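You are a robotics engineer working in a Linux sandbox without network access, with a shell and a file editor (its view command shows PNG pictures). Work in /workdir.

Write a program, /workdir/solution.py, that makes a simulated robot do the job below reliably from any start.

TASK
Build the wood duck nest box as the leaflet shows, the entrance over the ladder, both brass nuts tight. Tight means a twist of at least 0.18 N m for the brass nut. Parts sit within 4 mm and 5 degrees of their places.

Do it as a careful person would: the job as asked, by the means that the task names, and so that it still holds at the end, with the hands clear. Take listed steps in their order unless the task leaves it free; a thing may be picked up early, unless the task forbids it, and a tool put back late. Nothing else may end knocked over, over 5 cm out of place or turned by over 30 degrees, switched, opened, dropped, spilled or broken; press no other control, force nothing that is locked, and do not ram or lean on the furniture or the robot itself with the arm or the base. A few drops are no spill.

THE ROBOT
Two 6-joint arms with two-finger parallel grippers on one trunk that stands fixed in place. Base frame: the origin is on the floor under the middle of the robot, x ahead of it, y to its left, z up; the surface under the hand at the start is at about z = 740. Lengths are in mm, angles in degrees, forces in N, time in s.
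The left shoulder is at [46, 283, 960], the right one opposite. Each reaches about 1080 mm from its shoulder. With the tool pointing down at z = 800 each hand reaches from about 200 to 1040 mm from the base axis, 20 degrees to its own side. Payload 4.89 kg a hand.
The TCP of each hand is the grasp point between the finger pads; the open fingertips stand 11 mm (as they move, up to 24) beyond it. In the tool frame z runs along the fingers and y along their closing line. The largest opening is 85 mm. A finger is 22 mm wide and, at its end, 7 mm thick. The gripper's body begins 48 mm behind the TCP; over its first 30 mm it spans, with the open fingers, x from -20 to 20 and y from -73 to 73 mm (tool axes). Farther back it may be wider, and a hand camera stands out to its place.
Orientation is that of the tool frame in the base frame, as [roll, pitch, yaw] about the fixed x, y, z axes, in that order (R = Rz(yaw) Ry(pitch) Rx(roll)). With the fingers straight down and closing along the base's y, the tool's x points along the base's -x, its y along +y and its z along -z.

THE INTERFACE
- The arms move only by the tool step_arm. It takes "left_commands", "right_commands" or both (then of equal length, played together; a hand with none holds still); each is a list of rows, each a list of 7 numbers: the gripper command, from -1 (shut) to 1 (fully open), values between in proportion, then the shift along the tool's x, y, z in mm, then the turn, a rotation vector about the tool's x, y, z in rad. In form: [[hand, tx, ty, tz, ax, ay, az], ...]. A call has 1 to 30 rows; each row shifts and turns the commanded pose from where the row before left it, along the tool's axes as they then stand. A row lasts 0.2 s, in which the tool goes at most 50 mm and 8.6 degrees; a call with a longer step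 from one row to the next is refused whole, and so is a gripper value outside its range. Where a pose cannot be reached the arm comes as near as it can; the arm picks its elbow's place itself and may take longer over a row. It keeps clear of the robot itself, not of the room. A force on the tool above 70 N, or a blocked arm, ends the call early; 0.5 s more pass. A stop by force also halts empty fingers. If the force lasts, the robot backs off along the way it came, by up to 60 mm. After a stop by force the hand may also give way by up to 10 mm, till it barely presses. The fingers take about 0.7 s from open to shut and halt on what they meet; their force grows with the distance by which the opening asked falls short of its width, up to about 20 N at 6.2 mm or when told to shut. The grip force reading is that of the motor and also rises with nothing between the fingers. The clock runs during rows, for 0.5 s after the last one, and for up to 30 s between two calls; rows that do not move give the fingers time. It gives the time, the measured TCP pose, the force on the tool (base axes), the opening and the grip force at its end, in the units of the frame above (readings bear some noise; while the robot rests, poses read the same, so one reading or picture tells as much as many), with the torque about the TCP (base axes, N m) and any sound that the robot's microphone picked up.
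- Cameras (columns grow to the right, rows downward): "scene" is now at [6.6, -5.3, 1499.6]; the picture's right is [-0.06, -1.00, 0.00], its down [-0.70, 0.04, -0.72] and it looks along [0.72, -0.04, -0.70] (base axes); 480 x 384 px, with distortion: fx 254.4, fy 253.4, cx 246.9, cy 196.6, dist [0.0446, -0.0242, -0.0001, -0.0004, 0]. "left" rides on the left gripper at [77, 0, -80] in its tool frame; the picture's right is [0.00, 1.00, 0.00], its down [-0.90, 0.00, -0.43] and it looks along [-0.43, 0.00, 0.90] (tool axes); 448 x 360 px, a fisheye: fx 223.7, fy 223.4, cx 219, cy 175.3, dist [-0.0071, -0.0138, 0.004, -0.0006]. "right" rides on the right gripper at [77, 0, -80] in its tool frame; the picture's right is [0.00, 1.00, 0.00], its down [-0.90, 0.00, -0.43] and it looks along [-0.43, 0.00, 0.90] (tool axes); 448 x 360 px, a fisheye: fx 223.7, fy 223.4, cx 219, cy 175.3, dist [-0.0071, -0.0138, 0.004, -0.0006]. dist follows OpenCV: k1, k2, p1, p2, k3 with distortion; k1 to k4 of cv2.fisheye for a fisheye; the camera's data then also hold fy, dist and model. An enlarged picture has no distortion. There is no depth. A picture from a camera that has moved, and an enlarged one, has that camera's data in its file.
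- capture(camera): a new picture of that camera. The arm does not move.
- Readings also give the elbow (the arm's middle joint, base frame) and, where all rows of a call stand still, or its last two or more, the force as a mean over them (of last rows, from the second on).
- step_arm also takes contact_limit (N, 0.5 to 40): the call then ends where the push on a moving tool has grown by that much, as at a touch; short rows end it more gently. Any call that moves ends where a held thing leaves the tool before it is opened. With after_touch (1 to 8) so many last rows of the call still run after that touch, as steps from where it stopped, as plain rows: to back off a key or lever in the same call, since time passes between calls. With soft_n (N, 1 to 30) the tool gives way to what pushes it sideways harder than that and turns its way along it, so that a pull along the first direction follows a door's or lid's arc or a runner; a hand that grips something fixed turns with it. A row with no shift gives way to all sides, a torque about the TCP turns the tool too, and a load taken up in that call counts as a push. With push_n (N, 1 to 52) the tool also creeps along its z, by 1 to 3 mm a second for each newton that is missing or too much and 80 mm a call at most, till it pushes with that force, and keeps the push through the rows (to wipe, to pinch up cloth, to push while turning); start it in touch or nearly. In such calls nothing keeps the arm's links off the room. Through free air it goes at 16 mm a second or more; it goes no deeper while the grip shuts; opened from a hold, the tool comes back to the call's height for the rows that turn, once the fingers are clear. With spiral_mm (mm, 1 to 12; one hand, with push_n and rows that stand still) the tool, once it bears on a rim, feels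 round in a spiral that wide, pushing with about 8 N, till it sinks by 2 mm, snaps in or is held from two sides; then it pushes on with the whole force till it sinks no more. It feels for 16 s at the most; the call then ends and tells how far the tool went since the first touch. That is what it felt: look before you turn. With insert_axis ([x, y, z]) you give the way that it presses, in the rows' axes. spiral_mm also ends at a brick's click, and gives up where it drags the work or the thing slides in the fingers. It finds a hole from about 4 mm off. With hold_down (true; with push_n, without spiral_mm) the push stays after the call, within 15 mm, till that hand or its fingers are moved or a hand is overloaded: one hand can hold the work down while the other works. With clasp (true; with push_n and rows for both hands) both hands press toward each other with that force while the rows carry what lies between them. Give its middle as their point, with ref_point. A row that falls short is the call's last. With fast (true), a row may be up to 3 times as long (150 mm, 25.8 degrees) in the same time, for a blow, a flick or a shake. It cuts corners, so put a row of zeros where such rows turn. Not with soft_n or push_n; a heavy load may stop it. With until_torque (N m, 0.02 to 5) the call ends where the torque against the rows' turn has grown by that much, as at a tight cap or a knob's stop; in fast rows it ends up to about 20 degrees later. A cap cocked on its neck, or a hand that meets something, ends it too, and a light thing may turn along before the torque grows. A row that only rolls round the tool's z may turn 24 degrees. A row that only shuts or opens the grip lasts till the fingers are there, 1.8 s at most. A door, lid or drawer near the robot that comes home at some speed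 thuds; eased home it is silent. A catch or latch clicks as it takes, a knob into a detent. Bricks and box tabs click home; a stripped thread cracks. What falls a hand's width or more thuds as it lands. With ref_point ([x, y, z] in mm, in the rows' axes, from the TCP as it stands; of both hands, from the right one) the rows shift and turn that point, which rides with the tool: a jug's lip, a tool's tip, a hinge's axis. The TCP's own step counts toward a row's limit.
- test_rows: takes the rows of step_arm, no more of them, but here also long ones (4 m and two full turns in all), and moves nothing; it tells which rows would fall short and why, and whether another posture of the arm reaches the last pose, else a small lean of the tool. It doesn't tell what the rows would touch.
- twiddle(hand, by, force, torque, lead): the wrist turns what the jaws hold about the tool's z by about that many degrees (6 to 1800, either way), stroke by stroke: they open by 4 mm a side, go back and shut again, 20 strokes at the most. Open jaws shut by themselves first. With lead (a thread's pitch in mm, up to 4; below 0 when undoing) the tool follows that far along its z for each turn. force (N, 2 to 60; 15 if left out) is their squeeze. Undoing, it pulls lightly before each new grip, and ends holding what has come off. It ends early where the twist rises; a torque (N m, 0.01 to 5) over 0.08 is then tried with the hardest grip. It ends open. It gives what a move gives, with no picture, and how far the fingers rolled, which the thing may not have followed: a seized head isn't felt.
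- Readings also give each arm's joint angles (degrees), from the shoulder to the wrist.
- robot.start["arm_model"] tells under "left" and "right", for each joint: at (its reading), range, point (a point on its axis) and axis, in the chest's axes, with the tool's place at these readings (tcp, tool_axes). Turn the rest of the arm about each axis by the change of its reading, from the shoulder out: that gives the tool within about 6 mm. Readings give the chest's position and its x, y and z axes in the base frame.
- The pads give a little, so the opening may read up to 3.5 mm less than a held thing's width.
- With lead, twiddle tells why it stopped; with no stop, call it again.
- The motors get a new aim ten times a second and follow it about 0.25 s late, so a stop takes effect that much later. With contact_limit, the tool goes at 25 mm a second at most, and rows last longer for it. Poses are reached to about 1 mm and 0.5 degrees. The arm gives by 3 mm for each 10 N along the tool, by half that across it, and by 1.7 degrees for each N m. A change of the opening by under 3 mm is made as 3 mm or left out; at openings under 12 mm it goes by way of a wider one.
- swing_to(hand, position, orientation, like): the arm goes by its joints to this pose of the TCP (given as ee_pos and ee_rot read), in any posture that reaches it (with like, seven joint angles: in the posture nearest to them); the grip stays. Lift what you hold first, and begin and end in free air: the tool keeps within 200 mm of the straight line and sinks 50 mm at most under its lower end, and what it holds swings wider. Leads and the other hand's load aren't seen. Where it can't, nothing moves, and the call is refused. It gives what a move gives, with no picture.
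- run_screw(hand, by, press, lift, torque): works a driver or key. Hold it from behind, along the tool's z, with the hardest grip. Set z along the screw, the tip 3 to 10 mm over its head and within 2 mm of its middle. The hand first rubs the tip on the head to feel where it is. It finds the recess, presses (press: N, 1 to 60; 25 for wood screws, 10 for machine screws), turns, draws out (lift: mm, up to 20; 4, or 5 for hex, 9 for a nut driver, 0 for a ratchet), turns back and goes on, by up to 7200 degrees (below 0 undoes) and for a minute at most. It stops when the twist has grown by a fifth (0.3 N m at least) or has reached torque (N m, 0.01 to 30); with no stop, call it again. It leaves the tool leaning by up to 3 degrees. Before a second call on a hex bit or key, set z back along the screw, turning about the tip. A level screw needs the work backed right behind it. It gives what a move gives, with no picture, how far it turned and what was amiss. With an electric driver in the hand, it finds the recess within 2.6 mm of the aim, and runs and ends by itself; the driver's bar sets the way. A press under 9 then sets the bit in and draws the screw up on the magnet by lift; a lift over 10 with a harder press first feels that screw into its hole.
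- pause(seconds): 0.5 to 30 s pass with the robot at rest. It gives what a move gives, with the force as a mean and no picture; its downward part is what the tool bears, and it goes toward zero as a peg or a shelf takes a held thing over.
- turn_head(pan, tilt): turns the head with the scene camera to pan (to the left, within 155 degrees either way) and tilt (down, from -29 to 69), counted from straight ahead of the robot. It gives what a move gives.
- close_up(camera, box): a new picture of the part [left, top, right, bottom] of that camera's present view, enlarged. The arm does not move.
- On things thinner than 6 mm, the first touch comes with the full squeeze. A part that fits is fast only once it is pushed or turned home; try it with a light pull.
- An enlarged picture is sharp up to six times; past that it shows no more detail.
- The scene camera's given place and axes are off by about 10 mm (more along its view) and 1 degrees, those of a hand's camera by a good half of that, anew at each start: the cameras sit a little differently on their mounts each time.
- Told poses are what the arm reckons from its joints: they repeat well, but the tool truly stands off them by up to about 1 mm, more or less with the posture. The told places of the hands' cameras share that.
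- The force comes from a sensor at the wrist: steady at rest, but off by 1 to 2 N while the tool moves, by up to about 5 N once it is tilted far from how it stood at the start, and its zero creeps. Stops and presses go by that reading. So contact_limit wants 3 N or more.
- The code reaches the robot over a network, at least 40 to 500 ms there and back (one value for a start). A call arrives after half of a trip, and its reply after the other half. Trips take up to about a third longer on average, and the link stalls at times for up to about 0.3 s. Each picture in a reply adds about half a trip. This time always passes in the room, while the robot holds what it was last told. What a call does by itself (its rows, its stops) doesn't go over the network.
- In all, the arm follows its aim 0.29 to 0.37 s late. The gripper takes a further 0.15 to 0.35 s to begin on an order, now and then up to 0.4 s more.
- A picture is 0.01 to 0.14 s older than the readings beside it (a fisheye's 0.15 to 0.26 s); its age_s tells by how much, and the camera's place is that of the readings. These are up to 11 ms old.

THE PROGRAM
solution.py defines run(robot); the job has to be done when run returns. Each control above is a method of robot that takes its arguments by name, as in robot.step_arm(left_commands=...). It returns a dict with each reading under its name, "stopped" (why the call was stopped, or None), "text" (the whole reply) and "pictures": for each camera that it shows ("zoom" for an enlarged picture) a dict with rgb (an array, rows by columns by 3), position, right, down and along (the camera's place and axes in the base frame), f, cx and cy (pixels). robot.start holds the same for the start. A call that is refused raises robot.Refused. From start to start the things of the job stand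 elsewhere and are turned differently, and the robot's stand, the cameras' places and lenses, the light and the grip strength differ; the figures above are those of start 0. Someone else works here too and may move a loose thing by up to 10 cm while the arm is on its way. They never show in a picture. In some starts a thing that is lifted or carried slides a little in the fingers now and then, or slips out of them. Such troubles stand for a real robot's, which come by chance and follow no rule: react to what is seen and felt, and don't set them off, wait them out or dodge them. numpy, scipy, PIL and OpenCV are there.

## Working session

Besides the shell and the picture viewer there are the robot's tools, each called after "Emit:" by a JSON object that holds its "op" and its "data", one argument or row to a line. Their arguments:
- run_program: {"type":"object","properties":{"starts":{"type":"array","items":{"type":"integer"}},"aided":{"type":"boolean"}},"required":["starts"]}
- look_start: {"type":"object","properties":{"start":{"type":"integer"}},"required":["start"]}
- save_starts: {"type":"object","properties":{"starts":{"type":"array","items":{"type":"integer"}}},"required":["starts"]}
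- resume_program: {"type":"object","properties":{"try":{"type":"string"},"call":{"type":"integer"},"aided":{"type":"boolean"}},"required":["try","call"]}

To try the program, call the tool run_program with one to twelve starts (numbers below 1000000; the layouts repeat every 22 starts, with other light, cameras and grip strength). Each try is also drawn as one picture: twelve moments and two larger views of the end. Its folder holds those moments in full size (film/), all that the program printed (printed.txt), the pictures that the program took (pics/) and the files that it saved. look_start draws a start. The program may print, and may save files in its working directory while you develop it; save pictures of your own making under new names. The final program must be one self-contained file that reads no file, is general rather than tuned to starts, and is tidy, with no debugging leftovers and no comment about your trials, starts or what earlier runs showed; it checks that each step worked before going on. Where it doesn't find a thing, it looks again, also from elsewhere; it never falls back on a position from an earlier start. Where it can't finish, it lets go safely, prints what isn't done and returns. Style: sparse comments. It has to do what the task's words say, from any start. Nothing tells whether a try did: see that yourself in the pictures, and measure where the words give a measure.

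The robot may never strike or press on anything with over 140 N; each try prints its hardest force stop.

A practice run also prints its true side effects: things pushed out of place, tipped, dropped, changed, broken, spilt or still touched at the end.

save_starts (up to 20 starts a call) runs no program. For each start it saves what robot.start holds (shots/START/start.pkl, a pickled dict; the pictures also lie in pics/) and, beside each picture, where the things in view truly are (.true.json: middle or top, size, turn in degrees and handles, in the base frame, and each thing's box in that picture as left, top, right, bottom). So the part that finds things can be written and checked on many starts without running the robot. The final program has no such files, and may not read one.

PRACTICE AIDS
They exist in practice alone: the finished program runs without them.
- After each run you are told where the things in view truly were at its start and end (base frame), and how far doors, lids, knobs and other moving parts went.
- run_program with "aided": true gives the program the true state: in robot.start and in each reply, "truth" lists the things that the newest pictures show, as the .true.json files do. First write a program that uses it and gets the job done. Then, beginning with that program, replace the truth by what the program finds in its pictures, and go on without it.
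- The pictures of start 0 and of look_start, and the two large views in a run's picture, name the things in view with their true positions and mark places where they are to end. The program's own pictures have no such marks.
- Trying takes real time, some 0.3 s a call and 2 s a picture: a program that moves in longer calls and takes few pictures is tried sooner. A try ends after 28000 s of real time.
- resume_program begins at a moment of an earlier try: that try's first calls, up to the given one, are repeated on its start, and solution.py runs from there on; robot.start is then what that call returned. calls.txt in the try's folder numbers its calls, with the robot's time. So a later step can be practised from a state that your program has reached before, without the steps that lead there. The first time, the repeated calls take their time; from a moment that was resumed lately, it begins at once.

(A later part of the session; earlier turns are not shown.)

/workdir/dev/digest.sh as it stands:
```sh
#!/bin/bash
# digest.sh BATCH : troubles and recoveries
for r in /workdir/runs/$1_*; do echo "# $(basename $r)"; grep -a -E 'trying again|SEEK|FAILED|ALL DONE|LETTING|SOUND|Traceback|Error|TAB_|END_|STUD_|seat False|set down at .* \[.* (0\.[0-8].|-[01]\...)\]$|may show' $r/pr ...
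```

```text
-----------------------------------------------------------------------------------------------------------------------------------------------------------------------------------------------------------------------------------------------------------------------------------------------------------------------------------------------------------------------------------------------------------------------------------------------------------------------------------------------------------------------------------------------------------------------------------------------------------------------------------------------------------------------------------------------------------------------------------------------------------------------------------------------------------------------------------------------------------------------------------------------------------------------------------------------------------------------------------------------------------------------------------------------------------------------------------------------------------------------------------------------------------------------------------------------------------------------------------------------------------------------------------------------------------------------------------------------------------------------------------------------------------------------------------------------------------------------------------------------------------------------------------------------------------------------------------------------------------------------------------------------------------------------------------------------------------------------------------------------------------------------------------------------------------------------------------------------------------------------------------------------------------------------------------------------------------------------------------------------------------------------------------------------------------------------------------------------------------------------------------------------------------------------------------------------------------------------------------------------------------------------------------------------------------------------------------------------------------------------------------------------------------------------------------------------------------------------------------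--------------------------------------------------------------------------------------------------
 502 ALL DONE

start 144: the program ran to its end; ended at 1011 s after 334 calls; force stops 0; side effects: none; picture: runs/029_start144/film.png
truly, at the start (base frame, mm): nest box floor middle [875.0, 105.0, 777.0], turned -107.0 degrees; wall board middle [740.0, 347.0, 804.0], turned 0.0 degrees; wall board middle [740.0, -147.0, 804.0], turned 0.0 degrees; wall board middle [740.0, 391.0, 804.0], turned 0.0 degrees; wall board middle [740.0, -191.0, 804.0], turned 0.0 degrees; wall board middle [740.0, 435.0, 804.0], turned 0.0 degrees; wall board middle [740.0, -235.0, 804.0], turned 0.0 degrees; wall board middle [740.0, 479.0, 804.0], turned 0.0 degrees; wall board middle [740.0, -279.0, 804.0], turned 0.0 degrees; entrance board middle [740.0, 303.0, 804.0], turned 0.0 degrees; wall board middle [740.0, -103.0, 804.0], turned 0.0 degrees; wall board middle [740.0, 523.0, 804.0], turned 0.0 degrees; wall board middle [740.0, -323.0, 804.0], turned 0.0 degrees; top board middle [740.0, 567.0, 795.0], turned 0.0 degrees; top board middle [740.0, -367.0, 795.0], turned 0.0 degrees; duckling ladder middle [636.0, 100.0, 749.0], turned 0.0 degrees
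truly, at the end (base frame, mm): nest box floor middle [684.0, 65.0, 777.0], turned -180.0 degrees; wall board middle [684.0, 162.0, 814.0], turned 0.0 degrees; wall board middle [587.0, 65.0, 869.0], turned 90.0 degrees; wall board middle [782.0, 66.0, 869.0], turned 90.0 degrees; wall board middle [685.0, -33.0, 924.0], turned 0.0 degrees; wall board middle [684.0, 163.0, 924.0], turned 0.0 degrees; wall board middle [587.0, 65.0, 979.0], turned 90.0 degrees; wall board middle [782.0, 65.0, 979.0], turned -90.0 degrees; wall board middle [685.0, -33.0, 1034.0], turned 0.0 degrees; entrance board middle [684.0, 162.0, 1034.0], turned 0.0 degrees; wall board middle [685.0, -33.0, 814.0], turned 0.0 degrees; wall board middle [782.0, 65.0, 1089.0], turned -90.0 degrees; wall board middle [587.0, 66.0, 1089.0], turned 90.0 degrees; top board middle [684.0, 163.0, 1135.0], turned 0.0 degrees; top board middle [685.0, -32.0, 1135.0], turned 0.0 degrees; duckling ladder middle [684.0, 140.0, 859.0], turned 0.0 degrees
------------------------------------------------------------------------------------------------------------------------------------------------------------------------------------------------------------------------------------------------------------------------------------------------------------------------------------------------------------------------------------------------------------------------------------------------------------------------------------------------------------------------------------------------------------------------------------------------------------------------------------------------------------------------------------------------------------------------------------------------------------------------------------------------------------------------------------------------------------------------------------------------------------------------------------------------------------------------------------------------------------------------------------------------------------------------------------------------------------------------------------------------------------------------------------------------------------------------------------------------------------------------------------------------------------------------------------------------------------------------------------------------------------------------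-------------------------------------------------------------------------------------------------------------------------------------------------------------------------------------------------------------------------------------------------------------------------------------------------------------------------------------------------------------------------------------------------------------------------------------------------------------------------------------------------------------------------------------------------------------------------------------------------------------------------------------------------------------------------------------------------------------------------------------------------------------------------------------------------------------------------------------------------------------------------------------------------------------------------------------------------------------------------------------------------------------------------------------------------------------------------------------------------------------------------------------------------------------
 334 ALL DONE

start 145: the program ran to its end; ended at 1314 s after 499 calls; force stops 0; side effects: none; picture: runs/029_start145/film.png
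truly, at the start (base frame, mm): nest box floor middle [891.0, 46.0, 777.0], turned -108.0 degrees; wall board middle [740.0, 297.0, 804.0], turned 0.0 degrees; wall board middle [740.0, -197.0, 804.0], turned 0.0 degrees; wall board middle [740.0, 341.0, 804.0], turned 0.0 degrees; wall board middle [740.0, -241.0, 804.0], turned 0.0 degrees; wall board middle [740.0, 385.0, 804.0], turned 0.0 degrees; wall board middle [740.0, -285.0, 804.0], turned 0.0 degrees; wall board middle [740.0, 429.0, 804.0], turned 0.0 degrees; wall board middle [740.0, -329.0, 804.0], turned 0.0 degrees; entrance board middle [740.0, 253.0, 804.0], turned 0.0 degrees; wall board middle [740.0, -153.0, 804.0], turned 0.0 degrees; wall board middle [740.0, 473.0, 804.0], turned 0.0 degrees; wall board middle [740.0, -373.0, 804.0], turned 0.0 degrees; top board middle [740.0, 517.0, 795.0], turned 0.0 degrees; top board middle [740.0, -417.0, 795.0], turned 0.0 degrees; duckling ladder middle [668.0, 40.0, 749.0], turned -14.0 degrees
truly, at the end (base frame, mm): nest box floor middle [683.0, 31.0, 777.0], turned 180.0 degrees; wall board middle [684.0, 129.0, 814.0], turned 0.0 degrees; wall board middle [585.0, 32.0, 869.0], turned 90.0 degrees; wall board middle [780.0, 31.0, 869.0], turned 90.0 degrees; wall board middle [682.0, -66.0, 924.0], turned 0.0 degrees; wall board middle [682.0, 129.0, 924.0], turned 0.0 degrees; wall board middle [585.0, 32.0, 979.0], turned 90.0 degrees; wall board middle [780.0, 31.0, 979.0], turned 90.0 degrees; wall board middle [683.0, -66.0, 1034.0], turned 0.0 degrees; entrance board middle [683.0, 129.0, 1034.0], turned 0.0 degrees; wall board middle [683.0, -67.0, 814.0], turned 0.0 degrees; wall board middle [780.0, 31.0, 1089.0], turned -90.0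 degrees; wall board middle [585.0, 32.0, 1089.0], turned 90.0 degrees; top board middle [683.0, 129.0, 1135.0], turned 0.0 degrees; top board middle [682.0, -66.0, 1135.0], turned -1.0 degrees; duckling ladder middle [683.0, 106.0, 859.0], turned 1.0 degrees
----------------------------------------------------------------------------------------------------------------------------------------------------------------------------------------------------------------------------------------------------------------------------------------------------------------------------------------------------------------------------------------------------------------------------------------------------------------------------------------------------------------------------------------------------------------------------------------------------------------------------------------------------------------------------------------------------------------------------------------------------------------------------------------------------------------------------------------------------------------------------------------------------------------------------------------------------------------------------------------------------------------------------------------------------------------------------------------------------------------------------------------------------------------------------------------------------------------------------------------------------------------------------------------------------------------------------------------------------------------------------------------------------------------------------------------------------------------------------------------------------------------------------------------------------------------------------------------------------------------------------------------------------------------------------------------------------------------------------------------------------------------------------------------------------------------------------------------------------------------------------------------------------------------------------------------------------------------------------------------------------------------------------------------------------------------------------------------------------------------------------------------------------------------------------------------------------------------------------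------------------------------------------------------------------------------------------------------------------------------------------------------------------------------------------------------------------------------------------------------------------------------------------------------------------------------
 499 FAILED the nut could not be handled

start 146: the program ran to its end; ended at 1145 s after 332 calls; force stops 0; side effects: none; picture: runs/029_start146/film.png
truly, at the start (base frame, mm): nest box floor middle [991.0, -16.0, 777.0], turned 169.0 degrees; wall board middle [740.0, 247.0, 804.0], turned 0.0 degrees; wall board middle [740.0, -247.0, 804.0], turned 0.0 degrees; wall board middle [740.0, 291.0, 804.0], turned 0.0 degrees; wall board middle [740.0, -291.0, 804.0], turned 0.0 degrees; wall board middle [740.0, 335.0, 804.0], turned 0.0 degrees; wall board middle [740.0, -335.0, 804.0], turned 0.0 degrees; wall board middle [740.0, 379.0, 804.0], turned 0.0 degrees; wall board middle [740.0, -379.0, 804.0], turned 0.0 degrees; entrance board middle [740.0, 203.0, 804.0], turned 0.0 degrees; wall board middle [740.0, -203.0, 804.0], turned 0.0 degrees; wall board middle [740.0, 423.0, 804.0], turned 0.0 degrees; wall board middle [740.0, -423.0, 804.0], turned 0.0 degrees; top board middle [740.0, 467.0, 795.0], turned 0.0 degrees; top board middle [740.0, -467.0, 795.0], turned 0.0 degrees; duckling ladder middle [700.0, 24.0, 749.0], turned -10.0 degrees
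truly, at the end (base frame, mm): nest box floor middle [679.0, 2.0, 777.0], turned -179.0 degrees; wall board middle [679.0, 99.0, 814.0], turned 0.0 degrees; wall board middle [777.0, 2.0, 869.0], turned 90.0 degrees; wall board middle [582.0, 1.0, 869.0], turned 90.0 degrees; wall board middle [679.0, -96.0, 924.0], turned 0.0 degrees; wall board middle [679.0, 99.0, 924.0], turned 0.0 degrees; wall board middle [777.0, 2.0, 979.0], turned 90.0 degrees; wall board middle [582.0, 1.0, 979.0], turned -90.0 degrees; wall board middle [680.0, -96.0, 1034.0], turned 0.0 degrees; entrance board middle [679.0, 99.0, 1034.0], turned 0.0 degrees; wall board middle [680.0, -96.0, 814.0], turned 1.0 degrees; wall board middle [582.0, 1.0, 1089.0], turned -89.0 degrees; wall board middle [777.0, 1.0, 1089.0], turned 91.0 degrees; top board middle [679.0, 99.0, 1135.0], turned 0.0 degrees; top board middle [682.0, -97.0, 1135.0], turned 0.0 degrees; duckling ladder middle [679.0, 77.0, 859.0], turned 1.0 degrees
------------------------------------------------------------------------------------------------------------------------------------------------------------------------------------------------------------------------------------------------------------------------------------------------------------------------------------------------------------------------------------------------------------------------------------------------------------------------------------------------------------------------------------------------------------------------------------------------------------------------------------------------------------------------------------------------------------------------------------------------------------------------------------------------------------------------------------------------------------------------------------------------------------------------------------------------------------------------------------------------------------------------------------------------------------------------------------------------------------------------------------------------------------------------------------------------------------------------------------------------------------------------------------------------------------------------------------------------------------------------------------------------------------------------------------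-------------------------------------------------------------------------------------------------------------------------------------------------------------------------------------------------------------------------------------------------------------------------------------------------------------------------------------------------------------------------------------------------------------------------------------------------------------------------------------------------------------------------------------------------------------------------------------------------------------------------------------------------------------------------------------------------------------------------------------------------------------------------------------------------------------------------------------------------------------------------------------------------------------------------------------------------------------------------------------------------------------------------------------------------------------------------------------------------------------------------------------------------
 332 ALL DONE

start 147: the program ran to its end; ended at 1072 s after 332 calls; force stops 0; side effects: none; picture: runs/029_start147/film.png
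truly, at the start (base frame, mm): nest box floor middle [916.0, 7.0, 777.0], turned 13.0 degrees; wall board middle [740.0, 247.0, 804.0], turned 0.0 degrees; wall board middle [740.0, -247.0, 804.0], turned 0.0 degrees; wall board middle [740.0, 291.0, 804.0], turned 0.0 degrees; wall board middle [740.0, -291.0, 804.0], turned 0.0 degrees; wall board middle [740.0, 335.0, 804.0], turned 0.0 degrees; wall board middle [740.0, -335.0, 804.0], turned 0.0 degrees; wall board middle [740.0, 379.0, 804.0], turned 0.0 degrees; wall board middle [740.0, -379.0, 804.0], turned 0.0 degrees; entrance board middle [740.0, 203.0, 804.0], turned 0.0 degrees; wall board middle [740.0, -203.0, 804.0], turned 0.0 degrees; wall board middle [740.0, 423.0, 804.0], turned 0.0 degrees; wall board middle [740.0, -423.0, 804.0], turned 0.0 degrees; top board middle [740.0, 467.0, 795.0], turned 0.0 degrees; top board middle [740.0, -467.0, 795.0], turned 0.0 degrees; duckling ladder middle [702.0, -9.0, 749.0], turned 1.0 degrees
truly, at the end (base frame, mm): nest box floor middle [685.0, 2.0, 777.0], turned 180.0 degrees; wall board middle [685.0, 100.0, 814.0], turned -1.0 degrees; wall board middle [587.0, 3.0, 869.0], turned 90.0 degrees; wall board middle [782.0, 1.0, 869.0], turned 90.0 degrees; wall board middle [683.0, -96.0, 924.0], turned -1.0 degrees; wall board middle [685.0, 99.0, 924.0], turned 0.0 degrees; wall board middle [586.0, 2.0, 979.0], turned 90.0 degrees; wall board middle [782.0, 1.0, 979.0], turned -90.0 degrees; wall board middle [684.0, -96.0, 1034.0], turned 0.0 degrees; entrance board middle [685.0, 99.0, 1034.0], turned 0.0 degrees; wall board middle [684.0, -95.0, 814.0], turned -1.0 degrees; wall board middle [782.0, 1.0, 1089.0], turned -91.0 degrees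; wall board middle [587.0, 3.0, 1089.0], turned 89.0 degrees; top board middle [685.0, 99.0, 1135.0], turned -1.0 degrees; top board middle [683.0, -96.0, 1135.0], turned -1.0 degrees; duckling ladder middle [685.0, 77.0, 859.0], turned 180.0 degrees
------------------------------------------------------------------------------------------------------------------------------------------------------------------------------------------------------------------------------------------------------------------------------------------------------------------------------------------------------------------------------------------------------------------------------------------------------------------------------------------------------------------------------------------------------------------------------------------------------------------------------------------------------------------------------------------------------------------------------------------------------------------------------------------------------------------------------------------------------------------------------------------------------------------------------------------------------------------------------------------------------------------------------------------------------------------------------------------------------------------------------------------------------------------------------------------------------------------------------------------------------------------------------------------------------------------------------------------------------------------------------------------------------------------------------------------------------------------------------------------------------------------------------------------------------------------------------------------------------------------------------------------------------------------------------------------------------------------------------------------------------------------------------------------------------------------------------------------------------------------------------------------------------------------------------------------------------------------------------------------------------------------------------------------------------------------------------------------------------------------------------------------------------------------------------------------------------------------------------------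-------------------------------------------------------------------------------------------------------------------------------------------------------------------------------------------------------------------------------------------------------------------------------------------------------------------------------------------------
 332 ALL DONE

start 148: the program ran to its end; ended at 976 s after 315 calls; force stops 0; side effects: none; picture: runs/029_start148/film.png
truly, at the start (base frame, mm): nest box floor middle [982.0, 118.0, 777.0], turned -85.0 degrees; wall board middle [740.0, 397.0, 804.0], turned 0.0 degrees; wall board middle [740.0, -97.0, 804.0], turned 0.0 degrees; wall board middle [740.0, 441.0, 804.0], turned 0.0 degrees; wall board middle [740.0, -141.0, 804.0], turned 0.0 degrees; wall board middle [740.0, 485.0, 804.0], turned 0.0 degrees; wall board middle [740.0, -185.0, 804.0], turned 0.0 degrees; wall board middle [740.0, 529.0, 804.0], turned 0.0 degrees; wall board middle [740.0, -229.0, 804.0], turned 0.0 degrees; entrance board middle [740.0, 353.0, 804.0], turned 0.0 degrees; wall board middle [740.0, -53.0, 804.0], turned 0.0 degrees; wall board middle [740.0, 573.0, 804.0], turned 0.0 degrees; wall board middle [740.0, -273.0, 804.0], turned 0.0 degrees; top board middle [740.0, 617.0, 795.0], turned 0.0 degrees; top board middle [740.0, -317.0, 795.0], turned 0.0 degrees; duckling ladder middle [685.0, 222.0, 749.0], turned -5.0 degrees
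truly, at the end (base frame, mm): nest box floor middle [680.0, 114.0, 777.0], turned -180.0 degrees; wall board middle [679.0, 212.0, 814.0], turned 0.0 degrees; wall board middle [582.0, 115.0, 869.0], turned 90.0 degrees; wall board middle [777.0, 116.0, 869.0], turned 90.0 degrees; wall board middle [680.0, 18.0, 924.0], turned 0.0 degrees; wall board middle [679.0, 213.0, 924.0], turned 0.0 degrees; wall board middle [582.0, 115.0, 979.0], turned 90.0 degrees; wall board middle [777.0, 115.0, 979.0], turned -90.0 degrees; wall board middle [680.0, 17.0, 1034.0], turned 0.0 degrees; entrance board middle [679.0, 213.0, 1034.0], turned 0.0 degrees; wall board middle [680.0, 17.0, 814.0], turned 0.0 degrees; wall board middle [778.0, 115.0, 1089.0], turned -90.0 degrees; wall board middle [582.0, 115.0, 1089.0], turned 90.0 degrees; top board middle [680.0, 213.0, 1135.0], turned 0.0 degrees; top board middle [680.0, 18.0, 1135.0], turned 0.0 degrees; duckling ladder middle [679.0, 189.0, 859.0], turned 0.0 degrees
---------------------------------------------------------------------------------------------------------------------------------------------------------------------------------------------------------------------------------------------------------------------------------------------------------------------------------------------------------------------------------------------------------------------------------------------------------------------------------------------------------------------------------------------------------------------------------------------------------------------------------------------------------------------------------------------------------------------------------------------------------------------------------------------------------------------------------------------------------------------------------------------------------------------------------------------------------------------------------------------------------------------------------------------------------------------------------------------------------------------------------------------------------------------------------------------------------------------------------------------------------------------------------------------------------------------------------------------------------------------------------------------------------------------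----------------------------------------------------------------------------------------------------------------------------------------------------------------------------------------------------------------------------------------------------------------------------------------------------------------------------------------------------------------------------------------------------------------------------------------------------------------------------------------------------------------------------------------------------------------------------------------------------------------------------------------------------------------------------------------------------------------------------------------------------------------------------------------------------------------------------------------------------------------------------------------------------------------------------------------------------------------------------------------------------------------------------------------------------------------------------------------------------------------------------------------------------------------
 315 ALL DONE

start 149: the program ran to its end; ended at 1091 s after 333 calls; force stops 0; side effects: none; picture: runs/029_start149/film.png
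truly, at the start (base frame, mm): nest box floor middle [861.0, 89.0, 777.0], turned -178.0 degrees; wall board middle [740.0, 297.0, 804.0], turned 0.0 degrees; wall board middle [740.0, -197.0, 804.0], turned 0.0 degrees; wall board middle [740.0, 341.0, 804.0], turned 0.0 degrees; wall board middle [740.0, -241.0, 804.0], turned 0.0 degrees; wall board middle [740.0, 385.0, 804.0], turned 0.0 degrees; wall board middle [740.0, -285.0, 804.0], turned 0.0 degrees; wall board middle [740.0, 429.0, 804.0], turned 0.0 degrees; wall board middle [740.0, -329.0, 804.0], turned 0.0 degrees; entrance board middle [740.0, 253.0, 804.0], turned 0.0 degrees; wall board middle [740.0, -153.0, 804.0], turned 0.0 degrees; wall board middle [740.0, 473.0, 804.0], turned 0.0 degrees; wall board middle [740.0, -373.0, 804.0], turned 0.0 degrees; top board middle [740.0, 517.0, 795.0], turned 0.0 degrees; top board middle [740.0, -417.0, 795.0], turned 0.0 degrees; duckling ladder middle [662.0, 16.0, 749.0], turned -1.0 degrees
truly, at the end (base frame, mm): nest box floor middle [687.0, 32.0, 777.0], turned -180.0 degrees; wall board middle [687.0, 129.0, 814.0], turned 1.0 degrees; wall board middle [590.0, 31.0, 869.0], turned 90.0 degrees; wall board middle [784.0, 32.0, 869.0], turned 90.0 degrees; wall board middle [687.0, -66.0, 924.0], turned 0.0 degrees; wall board middle [687.0, 129.0, 924.0], turned 0.0 degrees; wall board middle [589.0, 31.0, 979.0], turned 90.0 degrees; wall board middle [785.0, 32.0, 979.0], turned -90.0 degrees; wall board middle [688.0, -66.0, 1034.0], turned 0.0 degrees; entrance board middle [686.0, 129.0, 1034.0], turned 0.0 degrees; wall board middle [687.0, -66.0, 814.0], turned 0.0 degrees; wall board middle [784.0, 33.0, 1089.0], turned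 -89.0 degrees; wall board middle [589.0, 31.0, 1089.0], turned 91.0 degrees; top board middle [685.0, 129.0, 1135.0], turned 1.0 degrees; top board middle [688.0, -66.0, 1135.0], turned 1.0 degrees; duckling ladder middle [687.0, 107.0, 859.0], turned -179.0 degrees
--------------------------------------------------------------------------------------------------------------------------------------------------------------------------------------------------------------------------------------------------------------------------------------------------------------------------------------------------------------------------------------------------------------------------------------------------------------------------------------------------------------------------------------------------------------------------------------------------------------------------------------------------------------------------------------------------------------------------------------------------------------------------------------------------------------------------------------------------------------------------------------------------------------------------------------------------------------------------------------------------------------------------------------------------------------------------------------------------------------------------------------------------------------------------------------------------------------------------------------------------------------------------------------------------------------------------------------------------------------------------------------------------------------------------------------------------------------------------------------------------------------------------------------------------------------------------------------------------------------------------------------------------------------------------------------------------------------------------------------------------------------------------------------------------------------------------------------------------------------------------------------------------------------------------------------------------------------------------------------------------------------------------------------------------------------------------------------------------------------------------------------------------------------------------------------------------------------------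-----------------------------------------------------------------------------------------------------------------------------------------------------------------------------------------------------------------------------------------------------------------------------------------------------------------------------------------------------------------
 333 ALL DONE

start 150: the program ran to its end; ended at 1163 s after 351 calls; force stops 0; side effects: none; picture: runs/029_start150/film.png
truly, at the start (base frame, mm): nest box floor middle [859.0, -59.0, 777.0], turned 9.0 degrees; wall board middle [740.0, 197.0, 804.0], turned 0.0 degrees; wall board middle [740.0, -297.0, 804.0], turned 0.0 degrees; wall board middle [740.0, 241.0, 804.0], turned 0.0 degrees; wall board middle [740.0, -341.0, 804.0], turned 0.0 degrees; wall board middle [740.0, 285.0, 804.0], turned 0.0 degrees; wall board middle [740.0, -385.0, 804.0], turned 0.0 degrees; wall board middle [740.0, 329.0, 804.0], turned 0.0 degrees; wall board middle [740.0, -429.0, 804.0], turned 0.0 degrees; entrance board middle [740.0, 153.0, 804.0], turned 0.0 degrees; wall board middle [740.0, -253.0, 804.0], turned 0.0 degrees; wall board middle [740.0, 373.0, 804.0], turned 0.0 degrees; wall board middle [740.0, -473.0, 804.0], turned 0.0 degrees; top board middle [740.0, 417.0, 795.0], turned 0.0 degrees; top board middle [740.0, -517.0, 795.0], turned 0.0 degrees; duckling ladder middle [636.0, -41.0, 749.0], turned 0.0 degrees
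truly, at the end (base frame, mm): nest box floor middle [683.0, -50.0, 777.0], turned 180.0 degrees; wall board middle [685.0, 47.0, 814.0], turned -1.0 degrees; wall board middle [781.0, -51.0, 869.0], turned 89.0 degrees; wall board middle [586.0, -49.0, 869.0], turned 89.0 degrees; wall board middle [683.0, -147.0, 924.0], turned -1.0 degrees; wall board middle [685.0, 48.0, 924.0], turned -1.0 degrees; wall board middle [782.0, -51.0, 979.0], turned 89.0 degrees; wall board middle [587.0, -49.0, 979.0], turned -91.0 degrees; wall board middle [683.0, -147.0, 1034.0], turned 0.0 degrees; entrance board middle [685.0, 48.0, 1034.0], turned 0.0 degrees; wall board middle [683.0, -147.0, 814.0], turned 0.0 degrees; wall board middle [586.0, -48.0, 1089.0], turned -90.0 degrees; wall board middle [782.0, -49.0, 1089.0], turned 90.0 degrees; top board middle [685.0, 49.0, 1135.0], turned -1.0 degrees; top board middle [683.0, -146.0, 1135.0], turned -1.0 degrees; duckling ladder middle [684.0, 26.0, 859.0], turned 0.0 degrees
--------------------------------------------------------------------------------------------------------------------------------------------------------------------------------------------------------------------------------------------------------------------------------------------------------------------------------------------------------------------------------------------------------------------------------------------------------------------------------------------------------------------------------------------------------------------------------------------------------------------------------------------------------------------------------------------------------------------------------------------------------------------------------------------------------------------------------------------------------------------------------------------------------------------------------------------------------------------------------------------------------------------------------------------------------------------------------------------------------------------------------------------------------------------------------------------------------------------------------------------------------------------------------------------------------------------------------------------------------------------------------------------------------------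-----------------------------------------------------------------------------------------------------------------------------------------------------------------------------------------------------------------------------------------------------------------------------------------------------------------------------------------------------------------------------------------------------------------------------------------------------------------------------------------------------------------------------------------------------------------------------------------------------------------------------------------------------------------------------------------------------------------------------------------------------------------------------------------------------------------------------------------------------------------------------------------------------------------------------------------------------------------------------------------------------------------------------------------------------------------------------------------------------------------------------------------------------------------------
 351 ALL DONE

start 151: the program ran to its end; ended at 1186 s after 341 calls; force stops 0; side effects: none; picture: runs/029_start151/film.png
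truly, at the start (base frame, mm): nest box floor middle [856.0, 11.0, 777.0], turned -95.0 degrees; wall board middle [740.0, 247.0, 804.0], turned 0.0 degrees; wall board middle [740.0, -247.0, 804.0], turned 0.0 degrees; wall board middle [740.0, 291.0, 804.0], turned 0.0 degrees; wall board middle [740.0, -291.0, 804.0], turned 0.0 degrees; wall board middle [740.0, 335.0, 804.0], turned 0.0 degrees; wall board middle [740.0, -335.0, 804.0], turned 0.0 degrees; wall board middle [740.0, 379.0, 804.0], turned 0.0 degrees; wall board middle [740.0, -379.0, 804.0], turned 0.0 degrees; entrance board middle [740.0, 203.0, 804.0], turned 0.0 degrees; wall board middle [740.0, -203.0, 804.0], turned 0.0 degrees; wall board middle [740.0, 423.0, 804.0], turned 0.0 degrees; wall board middle [740.0, -423.0, 804.0], turned 0.0 degrees; top board middle [740.0, 467.0, 795.0], turned 0.0 degrees; top board middle [740.0, -467.0, 795.0], turned 0.0 degrees; duckling ladder middle [665.0, 17.0, 749.0], turned -9.0 degrees
truly, at the end (base frame, mm): nest box floor middle [683.0, 0.0, 777.0], turned -180.0 degrees; wall board middle [682.0, 97.0, 814.0], turned 0.0 degrees; wall board middle [780.0, 1.0, 869.0], turned 90.0 degrees; wall board middle [585.0, -1.0, 869.0], turned 90.0 degrees; wall board middle [683.0, -97.0, 924.0], turned 0.0 degrees; wall board middle [681.0, 98.0, 924.0], turned 0.0 degrees; wall board middle [779.0, 2.0, 979.0], turned 91.0 degrees; wall board middle [584.0, 0.0, 979.0], turned -89.0 degrees; wall board middle [683.0, -97.0, 1034.0], turned 0.0 degrees; entrance board middle [681.0, 98.0, 1034.0], turned 1.0 degrees; wall board middle [683.0, -97.0, 814.0], turned 0.0 degrees; wall board middle [584.0, -1.0, 1089.0], turned -90.0 degrees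; wall board middle [779.0, 1.0, 1089.0], turned 90.0 degrees; top board middle [682.0, 97.0, 1135.0], turned 0.0 degrees; top board middle [682.0, -97.0, 1135.0], turned 1.0 degrees; duckling ladder middle [682.0, 75.0, 859.0], turned 0.0 degrees
----------------------------------------------------------------------------------------------------------------------------------------------------------------------------------------------------------------------------------------------------------------------------------------------------------------------------------------------------------------------------------------------------------------------------------------------------------------------------------------------------------------------------------------------------------------------------------------------------------------------------------------------------------------------------------------------------------------------------------------------------------------------------------------------------------------------------------------------------------------------------------------------------------------------------------------------------------------------------------------------------------------------------------------------------------------------------------------------------------------------------------------------------------------------------------------------------------------------------------------------------------------------------------------------------------------------------------------------------------------------------------------------------------------------------------------------------------------------------------------------------------------------------------------------------------------------------------------------------------------------------------------------------------------------------------------------------------------------------------------------------------------------------------------------------------------------------------------------------------------------------------------------------------------------------------------------------------------------------------------------------------------------------------------------------------------------------------------------------------------------------------------------------------------------------------------------------------------------------------------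---------------------------------------------------------------------------------------------------------------------------------------------------------------------------------------------------------------------------------------------------------------------------------------------------------------------------------------------
 341 ALL DONE

start 152: the program ran to its end; ended at 1376 s after 449 calls; force stops 0; side effects: none; picture: runs/029_start152/film.png
truly, at the start (base frame, mm): nest box floor middle [1039.0, 27.0, 777.0], turned 173.0 degrees; wall board middle [740.0, 347.0, 804.0], turned 0.0 degrees; wall board middle [740.0, -147.0, 804.0], turned 0.0 degrees; wall board middle [740.0, 391.0, 804.0], turned 0.0 degrees; wall board middle [740.0, -191.0, 804.0], turned 0.0 degrees; wall board middle [740.0, 435.0, 804.0], turned 0.0 degrees; wall board middle [740.0, -235.0, 804.0], turned 0.0 degrees; wall board middle [740.0, 479.0, 804.0], turned 0.0 degrees; wall board middle [740.0, -279.0, 804.0], turned 0.0 degrees; entrance board middle [740.0, 303.0, 804.0], turned 0.0 degrees; wall board middle [740.0, -103.0, 804.0], turned 0.0 degrees; wall board middle [740.0, 523.0, 804.0], turned 0.0 degrees; wall board middle [740.0, -323.0, 804.0], turned 0.0 degrees; top board middle [740.0, 567.0, 795.0], turned 0.0 degrees; top board middle [740.0, -367.0, 795.0], turned 0.0 degrees; duckling ladder middle [723.0, 37.0, 749.0], turned -14.0 degrees
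truly, at the end (base frame, mm): nest box floor middle [680.0, 63.0, 777.0], turned -180.0 degrees; wall board middle [679.0, 160.0, 814.0], turned 180.0 degrees; wall board middle [582.0, 62.0, 869.0], turned 90.0 degrees; wall board middle [778.0, 62.0, 869.0], turned 90.0 degrees; wall board middle [681.0, -35.0, 924.0], turned 0.0 degrees; wall board middle [680.0, 159.0, 924.0], turned 0.0 degrees; wall board middle [583.0, 62.0, 979.0], turned 90.0 degrees; wall board middle [778.0, 62.0, 979.0], turned -90.0 degrees; wall board middle [681.0, -36.0, 1034.0], turned 0.0 degrees; entrance board middle [681.0, 160.0, 1034.0], turned 0.0 degrees; wall board middle [680.0, -35.0, 814.0], turned 0.0 degrees; wall board middle [779.0, 61.0, 1089.0], turned -90.0 degrees; wall board middle [583.0, 63.0, 1089.0], turned 90.0 degrees; top board middle [680.0, 159.0, 1135.0], turned -1.0 degrees; top board middle [681.0, -36.0, 1135.0], turned -1.0 degrees; duckling ladder middle [680.0, 138.0, 859.0], turned 0.0 degrees
--------------------------------------------------------------------------------------------------------------------------------------------------------------------------------------------------------------------------------------------------------------------------------------------------------------------------------------------------------------------------------------------------------------------------------------------------------------------------------------------------------------------------------------------------------------------------------------------------------------------------------------------------------------------------------------------------------------------------------------------------------------------------------------------------------------------------------------------------------------------------------------------------------------------------------------------------------------------------------------------------------------------------------------------------------------------------------------------------------------------------------------------------------------------------------------------------------------------------------------------------------------------------------------------------------------------------------------------------------------------------------------------------------------------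-----------------------------------------------------------------------------------------------------------------------------------------------------------------------------------------------------------------------------------------------------------------------------------------------------------------------------------------------------------------------------------------------------------------------------------------------------------------------------------------------------------------------------------------------------------------------------------------------------------------------------------------------------------------------------------------------------------------------------------------------------------------------------------------------------------------------------------------------------------------------------------------------------------------------------------------------------------------------------------------------------------------------------------------------------------------------------------------------------------------------------------------------------------------
 449 ALL DONE
```

```bash
cd /workdir; cp final_v1.py solution.py; dev/digest.sh 029 12; grep -a -A70 "== 22" runs/029_start145/printed.txt | cut -c1-200
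```

```text
# 029_start132
the nut slipped out of the left hand
  36   SEEK nut True middle [708.9 156.0 746.1] -152 z [-0.00 0.00 1.00]
  42   SEEK nut True middle [709.1 156.6 746.1] -151 z [-0.00 -0.00 1.00]
the wall board slipped out of the left hand
 194   SEEK wall board True middle [739.0 380.4 803.8] 0 z [-0.00 -0.00 1.00]
the roof half is not where it was
 310   SEEK roof half True middle [939.5 -229.2 753.0] 78 z [-0.00 -0.00 1.00]
 369 ALL DONE
# 029_start142
 335 ALL DONE
# 029_start143
the nut slipped out of the left hand
  37   SEEK nut True middle [800.4 135.9 746.1] 89 z [-0.00 -0.00 1.00]
  43   SEEK nut False middle [800.4 135.9 746.1] 89 z [-0.00 -0.00 1.00]
  49   SEEK nut True middle [799.2 135.5 746.1] -43 z [0.00 -0.00 1.00]
  55   SEEK nut True middle [801.0 136.6 750.4] 76 z [-0.24 0.09 0.97]
the nut is not where it was
  72   SEEK nut True middle [799.1 128.2 746.1] 75 z [-0.00 0.00 1.00]
  78   SEEK nut True middle [799.3 128.5 746.1] -1 z [-0.00 0.00 1.00]
the nut slipped out of the left hand
  92   SEEK nut True middle [790.8 581.6 740.8] 0 z [-0.03 0.02 1.00]
  98   SEEK nut True middle [790.5 581.7 749.1] -180 z [0.03 0.00 -1.00]
the nut is not where it was
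# 029_start144
the wall board slipped out of the right hand
 148   SEEK wall board True middle [735.6 -193.0 804.7] -1 z [0.00 0.00 1.00]
 334 ALL DONE
# 029_start145
the left hand missed the ladder
  60   SEEK ladder True middle [664.4 25.5 749.1] -104 z [-0.27 0.06 0.96]
the ladder slipped out of the left hand
  75   SEEK ladder True middle [679.3 68.4 756.1] -117 z [-0.04 -0.07 1.00]
the left hand missed the ladder
  87   SEEK ladder True middle [679.3 68.3 755.9] -117 z [-0.05 -0.07 1.00]
the wall board slipped out of the left hand
 216   SEEK wall board True middle [737.0 383.0 777.0] -180 z [-0.00 1.00 0.01]
 221   took wall board TAB_GRIPS left at [735.6 327.4 775.7] -179 [-0.01 1.00 -0.00] off [-0.2 -0.0 0.4 0.1 0.1 0.2] gap 19.4
 230   set down at [848.5 198.4 850.0] 180 [0.00 0.00 -1.00]
the nut slipped out of the right hand
 382   SEEK nut True middle [758.8 -351.6 755.5] 9 z [-0.07 0.01 1.00]
# 029_start146
 332 ALL DONE
# 029_start147
the nut slipped out of the left hand
  36   SEEK nut True middle [648.9 555.5 746.1] 109 z [-0.00 -0.00 1.00]
  42   SEEK nut True middle [648.8 555.5 746.1] 108 z [0.00 0.00 1.00]
 332 ALL DONE
# 029_start148
 315 ALL DONE
# 029_start149
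the batten is not where it was
 287   SEEK batten True middle [884.3 -517.8 746.0] -161 z [-0.00 0.00 1.00]
 333 ALL DONE
# 029_start150
the roof half is not where it was
 271   SEEK roof half True middle [1011.5 -332.3 753.0] -98 z [-0.00 -0.00 1.00]
 351 ALL DONE
# 029_start151
the left hand missed the nut
  36   SEEK nut True middle [599.2 106.9 746.1] -0 z [-0.00 0.00 1.00]
  42   SEEK nut True middle [599.7 107.4 746.1] 60 z [-0.00 0.00 1.00]
 341 ALL DONE
# 029_start152
  28   SEEK floor True middle [1040.2 38.3 789.9] -7 z [-0.00 -0.00 1.00]
the nut slipped out of the left hand
  42   SEEK nut True middle [912.2 602.9 746.1] 36 z [-0.00 0.00 1.00]
  48   SEEK nut True middle [912.1 602.9 746.1] 37 z [-0.00 0.00 1.00]
the nut slipped out of the right hand
  63   SEEK nut True middle [883.8 -449.0 746.1] 153 z [0.00 0.00 1.00]
  69   SEEK nut True middle [886.3 -449.3 755.8] 112 z [-0.62 -0.03 -0.79]
the wall board slipped out of the left hand
 115   SEEK wall board True middle [743.5 331.1 823.2] -177 z [0.00 -0.07 1.00]
 120   took wall board TAB_GRIPS left at [743.1 334.7 768.4] -177 [0.00 -0.07 1.00] off [0.4 -0.0 0.3 -0.0 -0.3 -0.2] gap 19.1
the wall board slipped out of the left hand
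 180   SEEK wall board True middle [744.8 391.1 804.1] -0 z [0.00 -0.00 1.00]
 369 == 22 the right nut  t=816 real=81118
 371    fit nut [-0.3 0.1 0.0 -0.0 0.0 0.0] 0.99/140
 374   took nut UPRIGHT_GRIPS right at [651.4 -550.4 740.0] -180 [-0.00 -0.00 1.00] grip [0.0 0.0 25.9] [0.00 0.00 -1.00] off [0.1 -0.0 -0.4 -0.2 0.2 -0.1] gap 27.7
 375    SOUND ['heard: thud']
 375    step_arm right {} [747.6 -301.3 1111.8] F [0.1 -0.1 0.0] gap 0.0 -> stopped in row 14 (right hand): the held thing left the tool; the commanded pose is now the measured one | 
the nut slipped out of the right hand: trying again
 382   SEEK nut True spot [748 -416 768] middle [758.8 -351.6 755.5] 9 x [0.99 0.16 0.07] z [-0.07 0.01 1.00]
 388   SEEK nut True spot [759 -352 757] middle [758.3 -351.4 755.8] 9 x [0.99 0.16 0.01] z [-0.01 0.00 1.00]
 390    fit nut [-0.4 -0.1 0.5 0.8 0.0 -0.0] 0.98/141
 393   took nut UPRIGHT_GRIPS right at [758.0 -351.6 750.2] 9 [-0.01 -0.01 1.00] grip [0.0 0.0 25.9] [0.00 0.00 -1.00] off [0.3 0.0 -0.0 -0.3 0.1 0.2] gap 27.7
 395    fit nut [-0.2 -0.1 0.5 0.1 -0.3 -0.0] 0.94/52
 395    fit floor [0.7 -0.3 -0.0 0.0 -0.0 -0.1] 0.78/422
 397    step_arm right {'contact_limit': 6} [682.5 -66.7 1200.3] F [-0.2 0.1 0.0] gap 27.4 -> CONTACT | 
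 397   seat True [-0.4 -0.3 0.0 0.3 -0.1 -0.3] box [683.6 31.6 740.0] -0.1
 400    twiddle right {'by': 1800, 'lead': 1, 'torque': 0.3} [683.1 -65.2 1197.2] F [0.0 -0.1 0.6] gap 42.2 -> None | 1020.0
 401    twiddle right {'by': 1800, 'lead': 1, 'torque': 0.3} [682.5 -65.3 1195.3] F [0.5 -0.2 0.4] gap 41.0 -> None | 900.0
 402    twiddle right {'by': 1800, 'lead': 1, 'torque': 0.3} [683.0 -66.0 1194.8] F [-0.0 -0.3 0.4] gap 40.3 -> the twist at the wrist rose to the torque asked for | 279.0
 404 == 23 the left nut  t=1055 real=81776
 407    fit nut [2.4 -1.8 0.0 -0.0 0.0 0.0] 0.97/141
 410   took nut UPRIGHT_GRIPS left at [657.3 603.7 740.0] 180 [-0.00 0.00 1.00] grip [0.0 0.0 25.9] [0.00 0.00 -1.00] off [0.0 -0.0 -0.2 -0.3 -0.0 0.1] gap 27.7
 411    SOUND ['heard: thud']
 411    step_arm left {} [703.9 257.6 1214.3] F [-0.3 0.1 -0.9] gap 0.0 -> stopped in row 19 (left hand): the held thing left the tool; the commanded pose is now the measured one | 
the nut slipped out of the left hand: trying again
 418   SEEK nut True spot [745 344 768] middle [716.1 240.0 753.0] 48 x [0.66 0.74 -0.08] z [0.00 0.11 0.99]
 424   SEEK nut True spot [716 240 754] middle [715.9 241.0 759.6] -132 x [-0.66 -0.75 0.02] z [0.01 -0.04 -1.00]
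the nut is out of reach: trying again
 430   SEEK nut True spot [716 241 768] middle [715.8 240.2 752.6] 48 x [0.66 0.75 -0.04] z [-0.00 0.06 1.00]
 436   SEEK nut True spot [716 240 754] middle [715.8 240.8 759.7] 26 x [0.90 0.44 -0.01] z [-0.00 -0.02 -1.00]
the nut is out of reach: trying again
 442   SEEK nut True spot [716 241 768] middle [715.8 240.4 752.2] 0 x [1.00 0.00 0.02] z [-0.02 0.05 1.00]
 448   SEEK nut True spot [716 240 754] middle [715.8 241.2 760.8] -12 x [0.98 -0.21 -0.01] z [-0.01 -0.01 -1.00]
 450    fit nut [-1.3 0.3 1.5 0.3 0.8 0.0] 0.88/132
 453   took nut BOSS_GRIPS left at [714.5 241.3 765.4] -12 [0.01 -0.01 -1.00] grip [-11.5 -0.0 -11.9] [0.64 0.00 0.77] off [-0.0 0.0 -0.4 0.3 0.1 0.3] gap 27.0
 456    step_arm left {'contact_limit': 4} [927.9 418.6 766.1] F [2.3 -0.4 2.3] gap 27.0 -> CONTACT | 
 459    fit nut [-0.1 -0.3 0.6 -3.7 -3.8 0.0] 0.59/147
 459   set down at [928.5 405.9 754.0] -135 [-0.00 -1.00 0.00]
 461    fit nut [0.1 -0.3 0.1 -0.5 1.1 0.0] 0.21/140
the nut is not where it was: trying again
 467   SEEK nut True spot [928 405 760] middle [925.3 399.0 754.5] 2 x [0.67 0.02 -0.75] z [0.01 -1.00 -0.01]
 473   SEEK nut True spot [925 398 754] middle [924.8 399.3 755.0] 1 x [0.72 0.01 -0.70] z [-0.01 -1.00 -0.02]
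 475    fit nut [0.0 -0.0 -0.9 -0.9 1.9 -0.0] 0.97/176
 478   took nut FACE_GRIPS left at [924.9 406.3 755.1] 3 [0.03 -1.00 -0.03] grip [-14.3 8.2 7.5] [0.87 -0.50 -0.00] off [0.2 -0.0 0.3 -0.1 -0.0 -0.3] gap 15.2
 481    step_arm left {'contact_limit': 4} [888.3 238.2 771.3] F [-0.6 0.7 0.9] gap 15.2 -> CONTACT | 
 484    fit nut [-0.3 -0.5 -0.5 -0.8 -1.6 -0.0] 0.71/173
 484   set down at [896.0 238.4 754.0] -90 [-1.00 0.00 0.00]
 486    fit nut [0.0 -0.4 0.2 3.6 -0.9 -0.0] 0.28/141
the nut is not where it was: trying again
 492   SEEK nut True spot [896 239 760] middle [889.6 242.7 754.8] -90 x [0.00 -0.50 -0.87] z [-1.00 0.01 -0.01]
 498   SEEK nut True spot [888 243 755] middle [890.5 243.1 754.2] -89 x [0.01 -0.50 -0.87] z [-1.00 -0.01 -0.01]
PADDING-------------------------------------------------------------------------------------------------------------------------------------------------------------------------------------------------
 499 FAILED the nut could not be handled
```

```bash
cd /workdir; grep -a -v "fit floor\|installed\|seat True\|twiddle\|SOUND" runs/029_start143/printed.txt | awk '/== 1 /,/== 2 /' | cut -c1-190 | sed 's/stopped in row.*//' | head -60;  grep -a -v "fit floor\|installed\|seat True\|twiddle\|SOUND" runs/029_start143/printed.txt | awk '/== 22 /,/ALL/' | cut -c1-190 | sed 's/stopped in row.*//' | head -50
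```

```text
  22 == 1 the ladder  t=54 real=79561
  25    fit nut [-0.4 -1.0 -0.0 0.0 0.0 -0.0] 1.00/56
  28   took nut NUT_GRIPS left at [784.0 156.8 740.0] -0 [0.00 -0.00 1.00] grip [-0.0 -6.1 28.2] [0.00 0.34 -0.94] off [0.0 0.0 -0.9 0.3 0.0 -0.0] gap 27.4
  30    step_arm left {} [786.9 124.1 917.6] F [0.5 0.0 0.2] gap 0.0 -> 
the nut slipped out of the left hand: trying again
  37   SEEK nut True spot [785 151 760] middle [800.4 135.9 746.1] 89 x [0.02 1.00 0.00] z [-0.00 -0.00 1.00]
  43   SEEK nut False spot [800 136 747] middle [800.4 135.9 746.1] 89 x [0.02 1.00 0.00] z [-0.00 -0.00 1.00]
  49   SEEK nut True spot [785 151 760] middle [799.2 135.5 746.1] -43 x [0.73 -0.68 -0.00] z [0.00 -0.00 1.00]
  55   SEEK nut True spot [799 136 748] middle [801.0 136.6 750.4] 76 x [0.24 0.97 -0.03] z [-0.24 0.09 0.97]
  60   took floor FLOOR_GRIPS left at [816.0 -1.4 740.0] 90 [0.00 -0.00 1.00] grip [97.5 0.0 65.5] [0.00 0.00 -1.00] off [-0.0 0.0 -0.2 0.1 -0.3 -0.1] gap 14.8
  66    fit nut [-0.2 0.1 -0.1 -0.3 -1.4 -0.0] 0.14/142
the nut is not where it was: trying again
  72   SEEK nut True spot [802 136 760] middle [799.1 128.2 746.1] 75 x [0.26 0.97 -0.00] z [-0.00 0.00 1.00]
  78   SEEK nut True spot [799 128 747] middle [799.3 128.5 746.1] -1 x [1.00 -0.01 0.00] z [-0.00 0.00 1.00]
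  80    fit nut [-0.6 -0.1 0.0 -0.0 0.0 0.0] 1.00/140
  83   took nut NUT_GRIPS left at [798.7 128.4 740.0] -1 [-0.00 0.00 1.00] grip [-0.0 -1.6 26.8] [0.00 0.09 -1.00] off [-0.6 -0.0 0.2 -0.1 -0.1 0.2] gap 27.4
  85    step_arm left {} [883.0 529.7 847.5] F [0.4 0.8 0.4] gap 0.0 -> 
the nut slipped out of the left hand: trying again
  92   SEEK nut True spot [883 500 760] middle [790.8 581.6 740.8] 0 x [1.00 0.00 0.03] z [-0.03 0.02 1.00]
  98   SEEK nut True spot [791 582 742] middle [790.5 581.7 749.1] -180 x [-1.00 -0.00 -0.03] z [0.03 0.00 -1.00]
 103   took floor FLOOR_GRIPS left at [858.0 -30.6 740.0] 89 [-0.00 -0.00 1.00] grip [97.5 4.8 67.5] [-0.00 -0.26 -0.97] off [-0.2 0.0 0.1 0.2 -0.1 -0.3] gap 15.2
 110    fit nut [1.2 -1.6 0.0 0.0 0.0 -0.0] 0.21/52
the nut is not where it was: trying again
 116   SEEK nut True spot [793 -159 760] middle [794.6 -166.9 746.1] -139 x [-0.75 -0.66 0.00] z [-0.00 0.00 1.00]
 122   SEEK nut True spot [795 -167 748] middle [794.9 -166.8 746.1] -0 x [1.00 -0.00 0.00] z [-0.00 0.00 1.00]
 124    fit nut [-0.2 -0.5 0.0 0.0 -0.0 0.0] 1.00/48
 127   took nut NUT_GRIPS right at [794.7 -167.4 740.0] -0 [-0.00 0.00 1.00] grip [0.0 7.6 28.3] [-0.00 -0.42 -0.91] off [0.0 0.0 -0.2 0.0 -0.1 0.1] gap 26.6
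 131    step_arm right {'contact_limit': 4} [880.4 -608.2 768.7] F [-0.3 0.3 0.4] gap 26.6 -> CONTACT | 
 134    fit nut [-0.1 -1.2 0.0 -0.0 0.0 0.0] 0.99/141
 134   set down at [879.9 -600.3 740.0] 180 [0.00 0.00 1.00]
 136    fit ladder [-0.9 -0.9 0.0 0.0 -0.0 -0.0] 0.82/402
 139   took ladder LADDER_GRIPS right at [632.1 -45.6 740.0] -84 [0.00 -0.00 1.00] grip [-19.3 0.0 25.2] [-0.71 0.00 -0.71] off [-0.0 -0.0 -0.4 -0.1 -0.2 -0.1] gap 50.0
 140    step_arm right {} [687.2 -19.6 887.1] F [-0.6 -0.5 -1.6] gap 18.9 -> 
the ladder slipped out of the right hand: trying again
 147   SEEK ladder True spot [664 -44 760] middle [687.0 -62.5 749.0] -84 x [0.10 -1.00 0.00] z [-0.00 0.00 1.00]
 149    fit ladder [0.7 -0.1 0.0 0.0 0.0 0.1] 0.77/396
 152   took ladder LADDER_GRIPS right at [685.3 -47.3 740.0] -84 [-0.00 -0.00 1.00] grip [-34.3 0.0 25.2] [-0.71 0.00 -0.71] off [-0.4 -0.0 0.4 -0.1 -0.1 0.2] gap 50.0
 154    fit ladder [-2.3 0.5 1.0 -0.1 -0.2 -0.0] 0.86/223
 156    step_arm right {'contact_limit': 6} [767.3 0.8 846.2] F [-0.2 3.2 -4.1] gap 50.0 -> CONTACT | 
 157    step_arm right {'push_n': 8, 'spiral_mm': 4} [766.1 0.9 823.0] F [0.4 2.2 4.3] gap 50.0 -> None | 
 160    fit ladder [-0.1 -0.0 0.2 -0.0 -0.0 0.0] 0.85/255
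 160 == 2 bringing the floor within reach  t=492 real=80369
 444 == 22 the right nut  t=1182 real=81569
 446    fit nut [-0.5 0.5 0.0 0.0 -0.0 -0.0] 0.98/141
 449   took nut UPRIGHT_GRIPS right at [880.6 -599.6 740.0] 180 [-0.00 -0.00 1.00] grip [0.0 0.0 25.9] [0.00 0.00 -1.00] off [0.1 0.0 0.1 0.0 -0.0 0.3] gap 27.4
 451    fit nut [-0.7 -0.4 -0.3 0.0 -0.9 -0.0] 0.92/50
 453    step_arm right {'contact_limit': 6} [683.5 -97.5 1206.9] F [-1.2 1.3 1.9] gap 27.4 -> CONTACT | 
 454    step_arm right {'push_n': 8, 'spiral_mm': 4} [682.5 -97.9 1199.7] F [-0.2 1.6 5.5] gap 27.4 -> 
 461 == 23 the left nut  t=1382 real=82136
 464    fit nut [0.7 0.5 0.4 0.2 1.3 0.0] 0.93/194
 467   took nut BOSS_GRIPS left at [789.7 582.2 754.8] -180 [0.00 -0.00 -1.00] grip [-0.0 11.5 -11.9] [0.00 -0.64 0.77] off [0.6 0.0 0.0 0.5 0.2 0.0] gap 26.3
 473    fit nut [-0.6 0.2 0.1 -1.8 2.1 0.0] 0.73/147
 473   set down at [885.9 435.2 754.0] 0 [0.00 -1.00 0.00]
 475    fit nut [0.3 -0.1 -0.3 8.8 -2.5 0.0] 0.72/156
 478   took nut NUT_GRIPS left at [885.6 435.4 754.0] -0 [-0.01 -0.99 -0.12] grip [0.0 11.5 27.4] [-0.00 -0.64 -0.77] off [0.1 0.0 -0.0 0.1 0.2 -0.0] gap 28.1
 481    step_arm left {'contact_limit': 4} [885.6 199.2 767.4] F [1.6 -0.8 0.7] gap 28.1 -> CONTACT | 
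 484    fit nut [0.5 -1.7 0.0 -0.0 -0.0 0.0] 0.97/146
 484   set down at [885.9 187.7 740.0] 0 [0.00 0.00 1.00]
 486    fit nut [-0.1 -0.1 0.0 -0.0 -0.0 -0.0] 0.99/141
 489   took nut UPRIGHT_GRIPS left at [886.3 186.0 740.0] -0 [-0.00 0.00 1.00] grip [0.0 0.0 25.9] [0.00 0.00 -1.00] off [-0.6 -0.0 -0.3 0.0 -0.0 0.2] gap 27.8
 491    fit nut [-0.8 -0.1 -0.3 -0.0 -0.7 -0.0] 0.98/52
 493    step_arm left {'contact_limit': 6} [681.6 96.6 1207.4] F [0.8 0.4 1.4] gap 27.8 -> CONTACT | 
 494    step_arm left {'push_n': 8, 'spiral_mm': 4} [680.2 95.0 1200.1] F [1.2 0.4 6.9] gap 27.4 -> 
PADDING---------------------------------------------------------------------------------------------------------------------------------------------------------------------------------------
 502 ALL DONE
```

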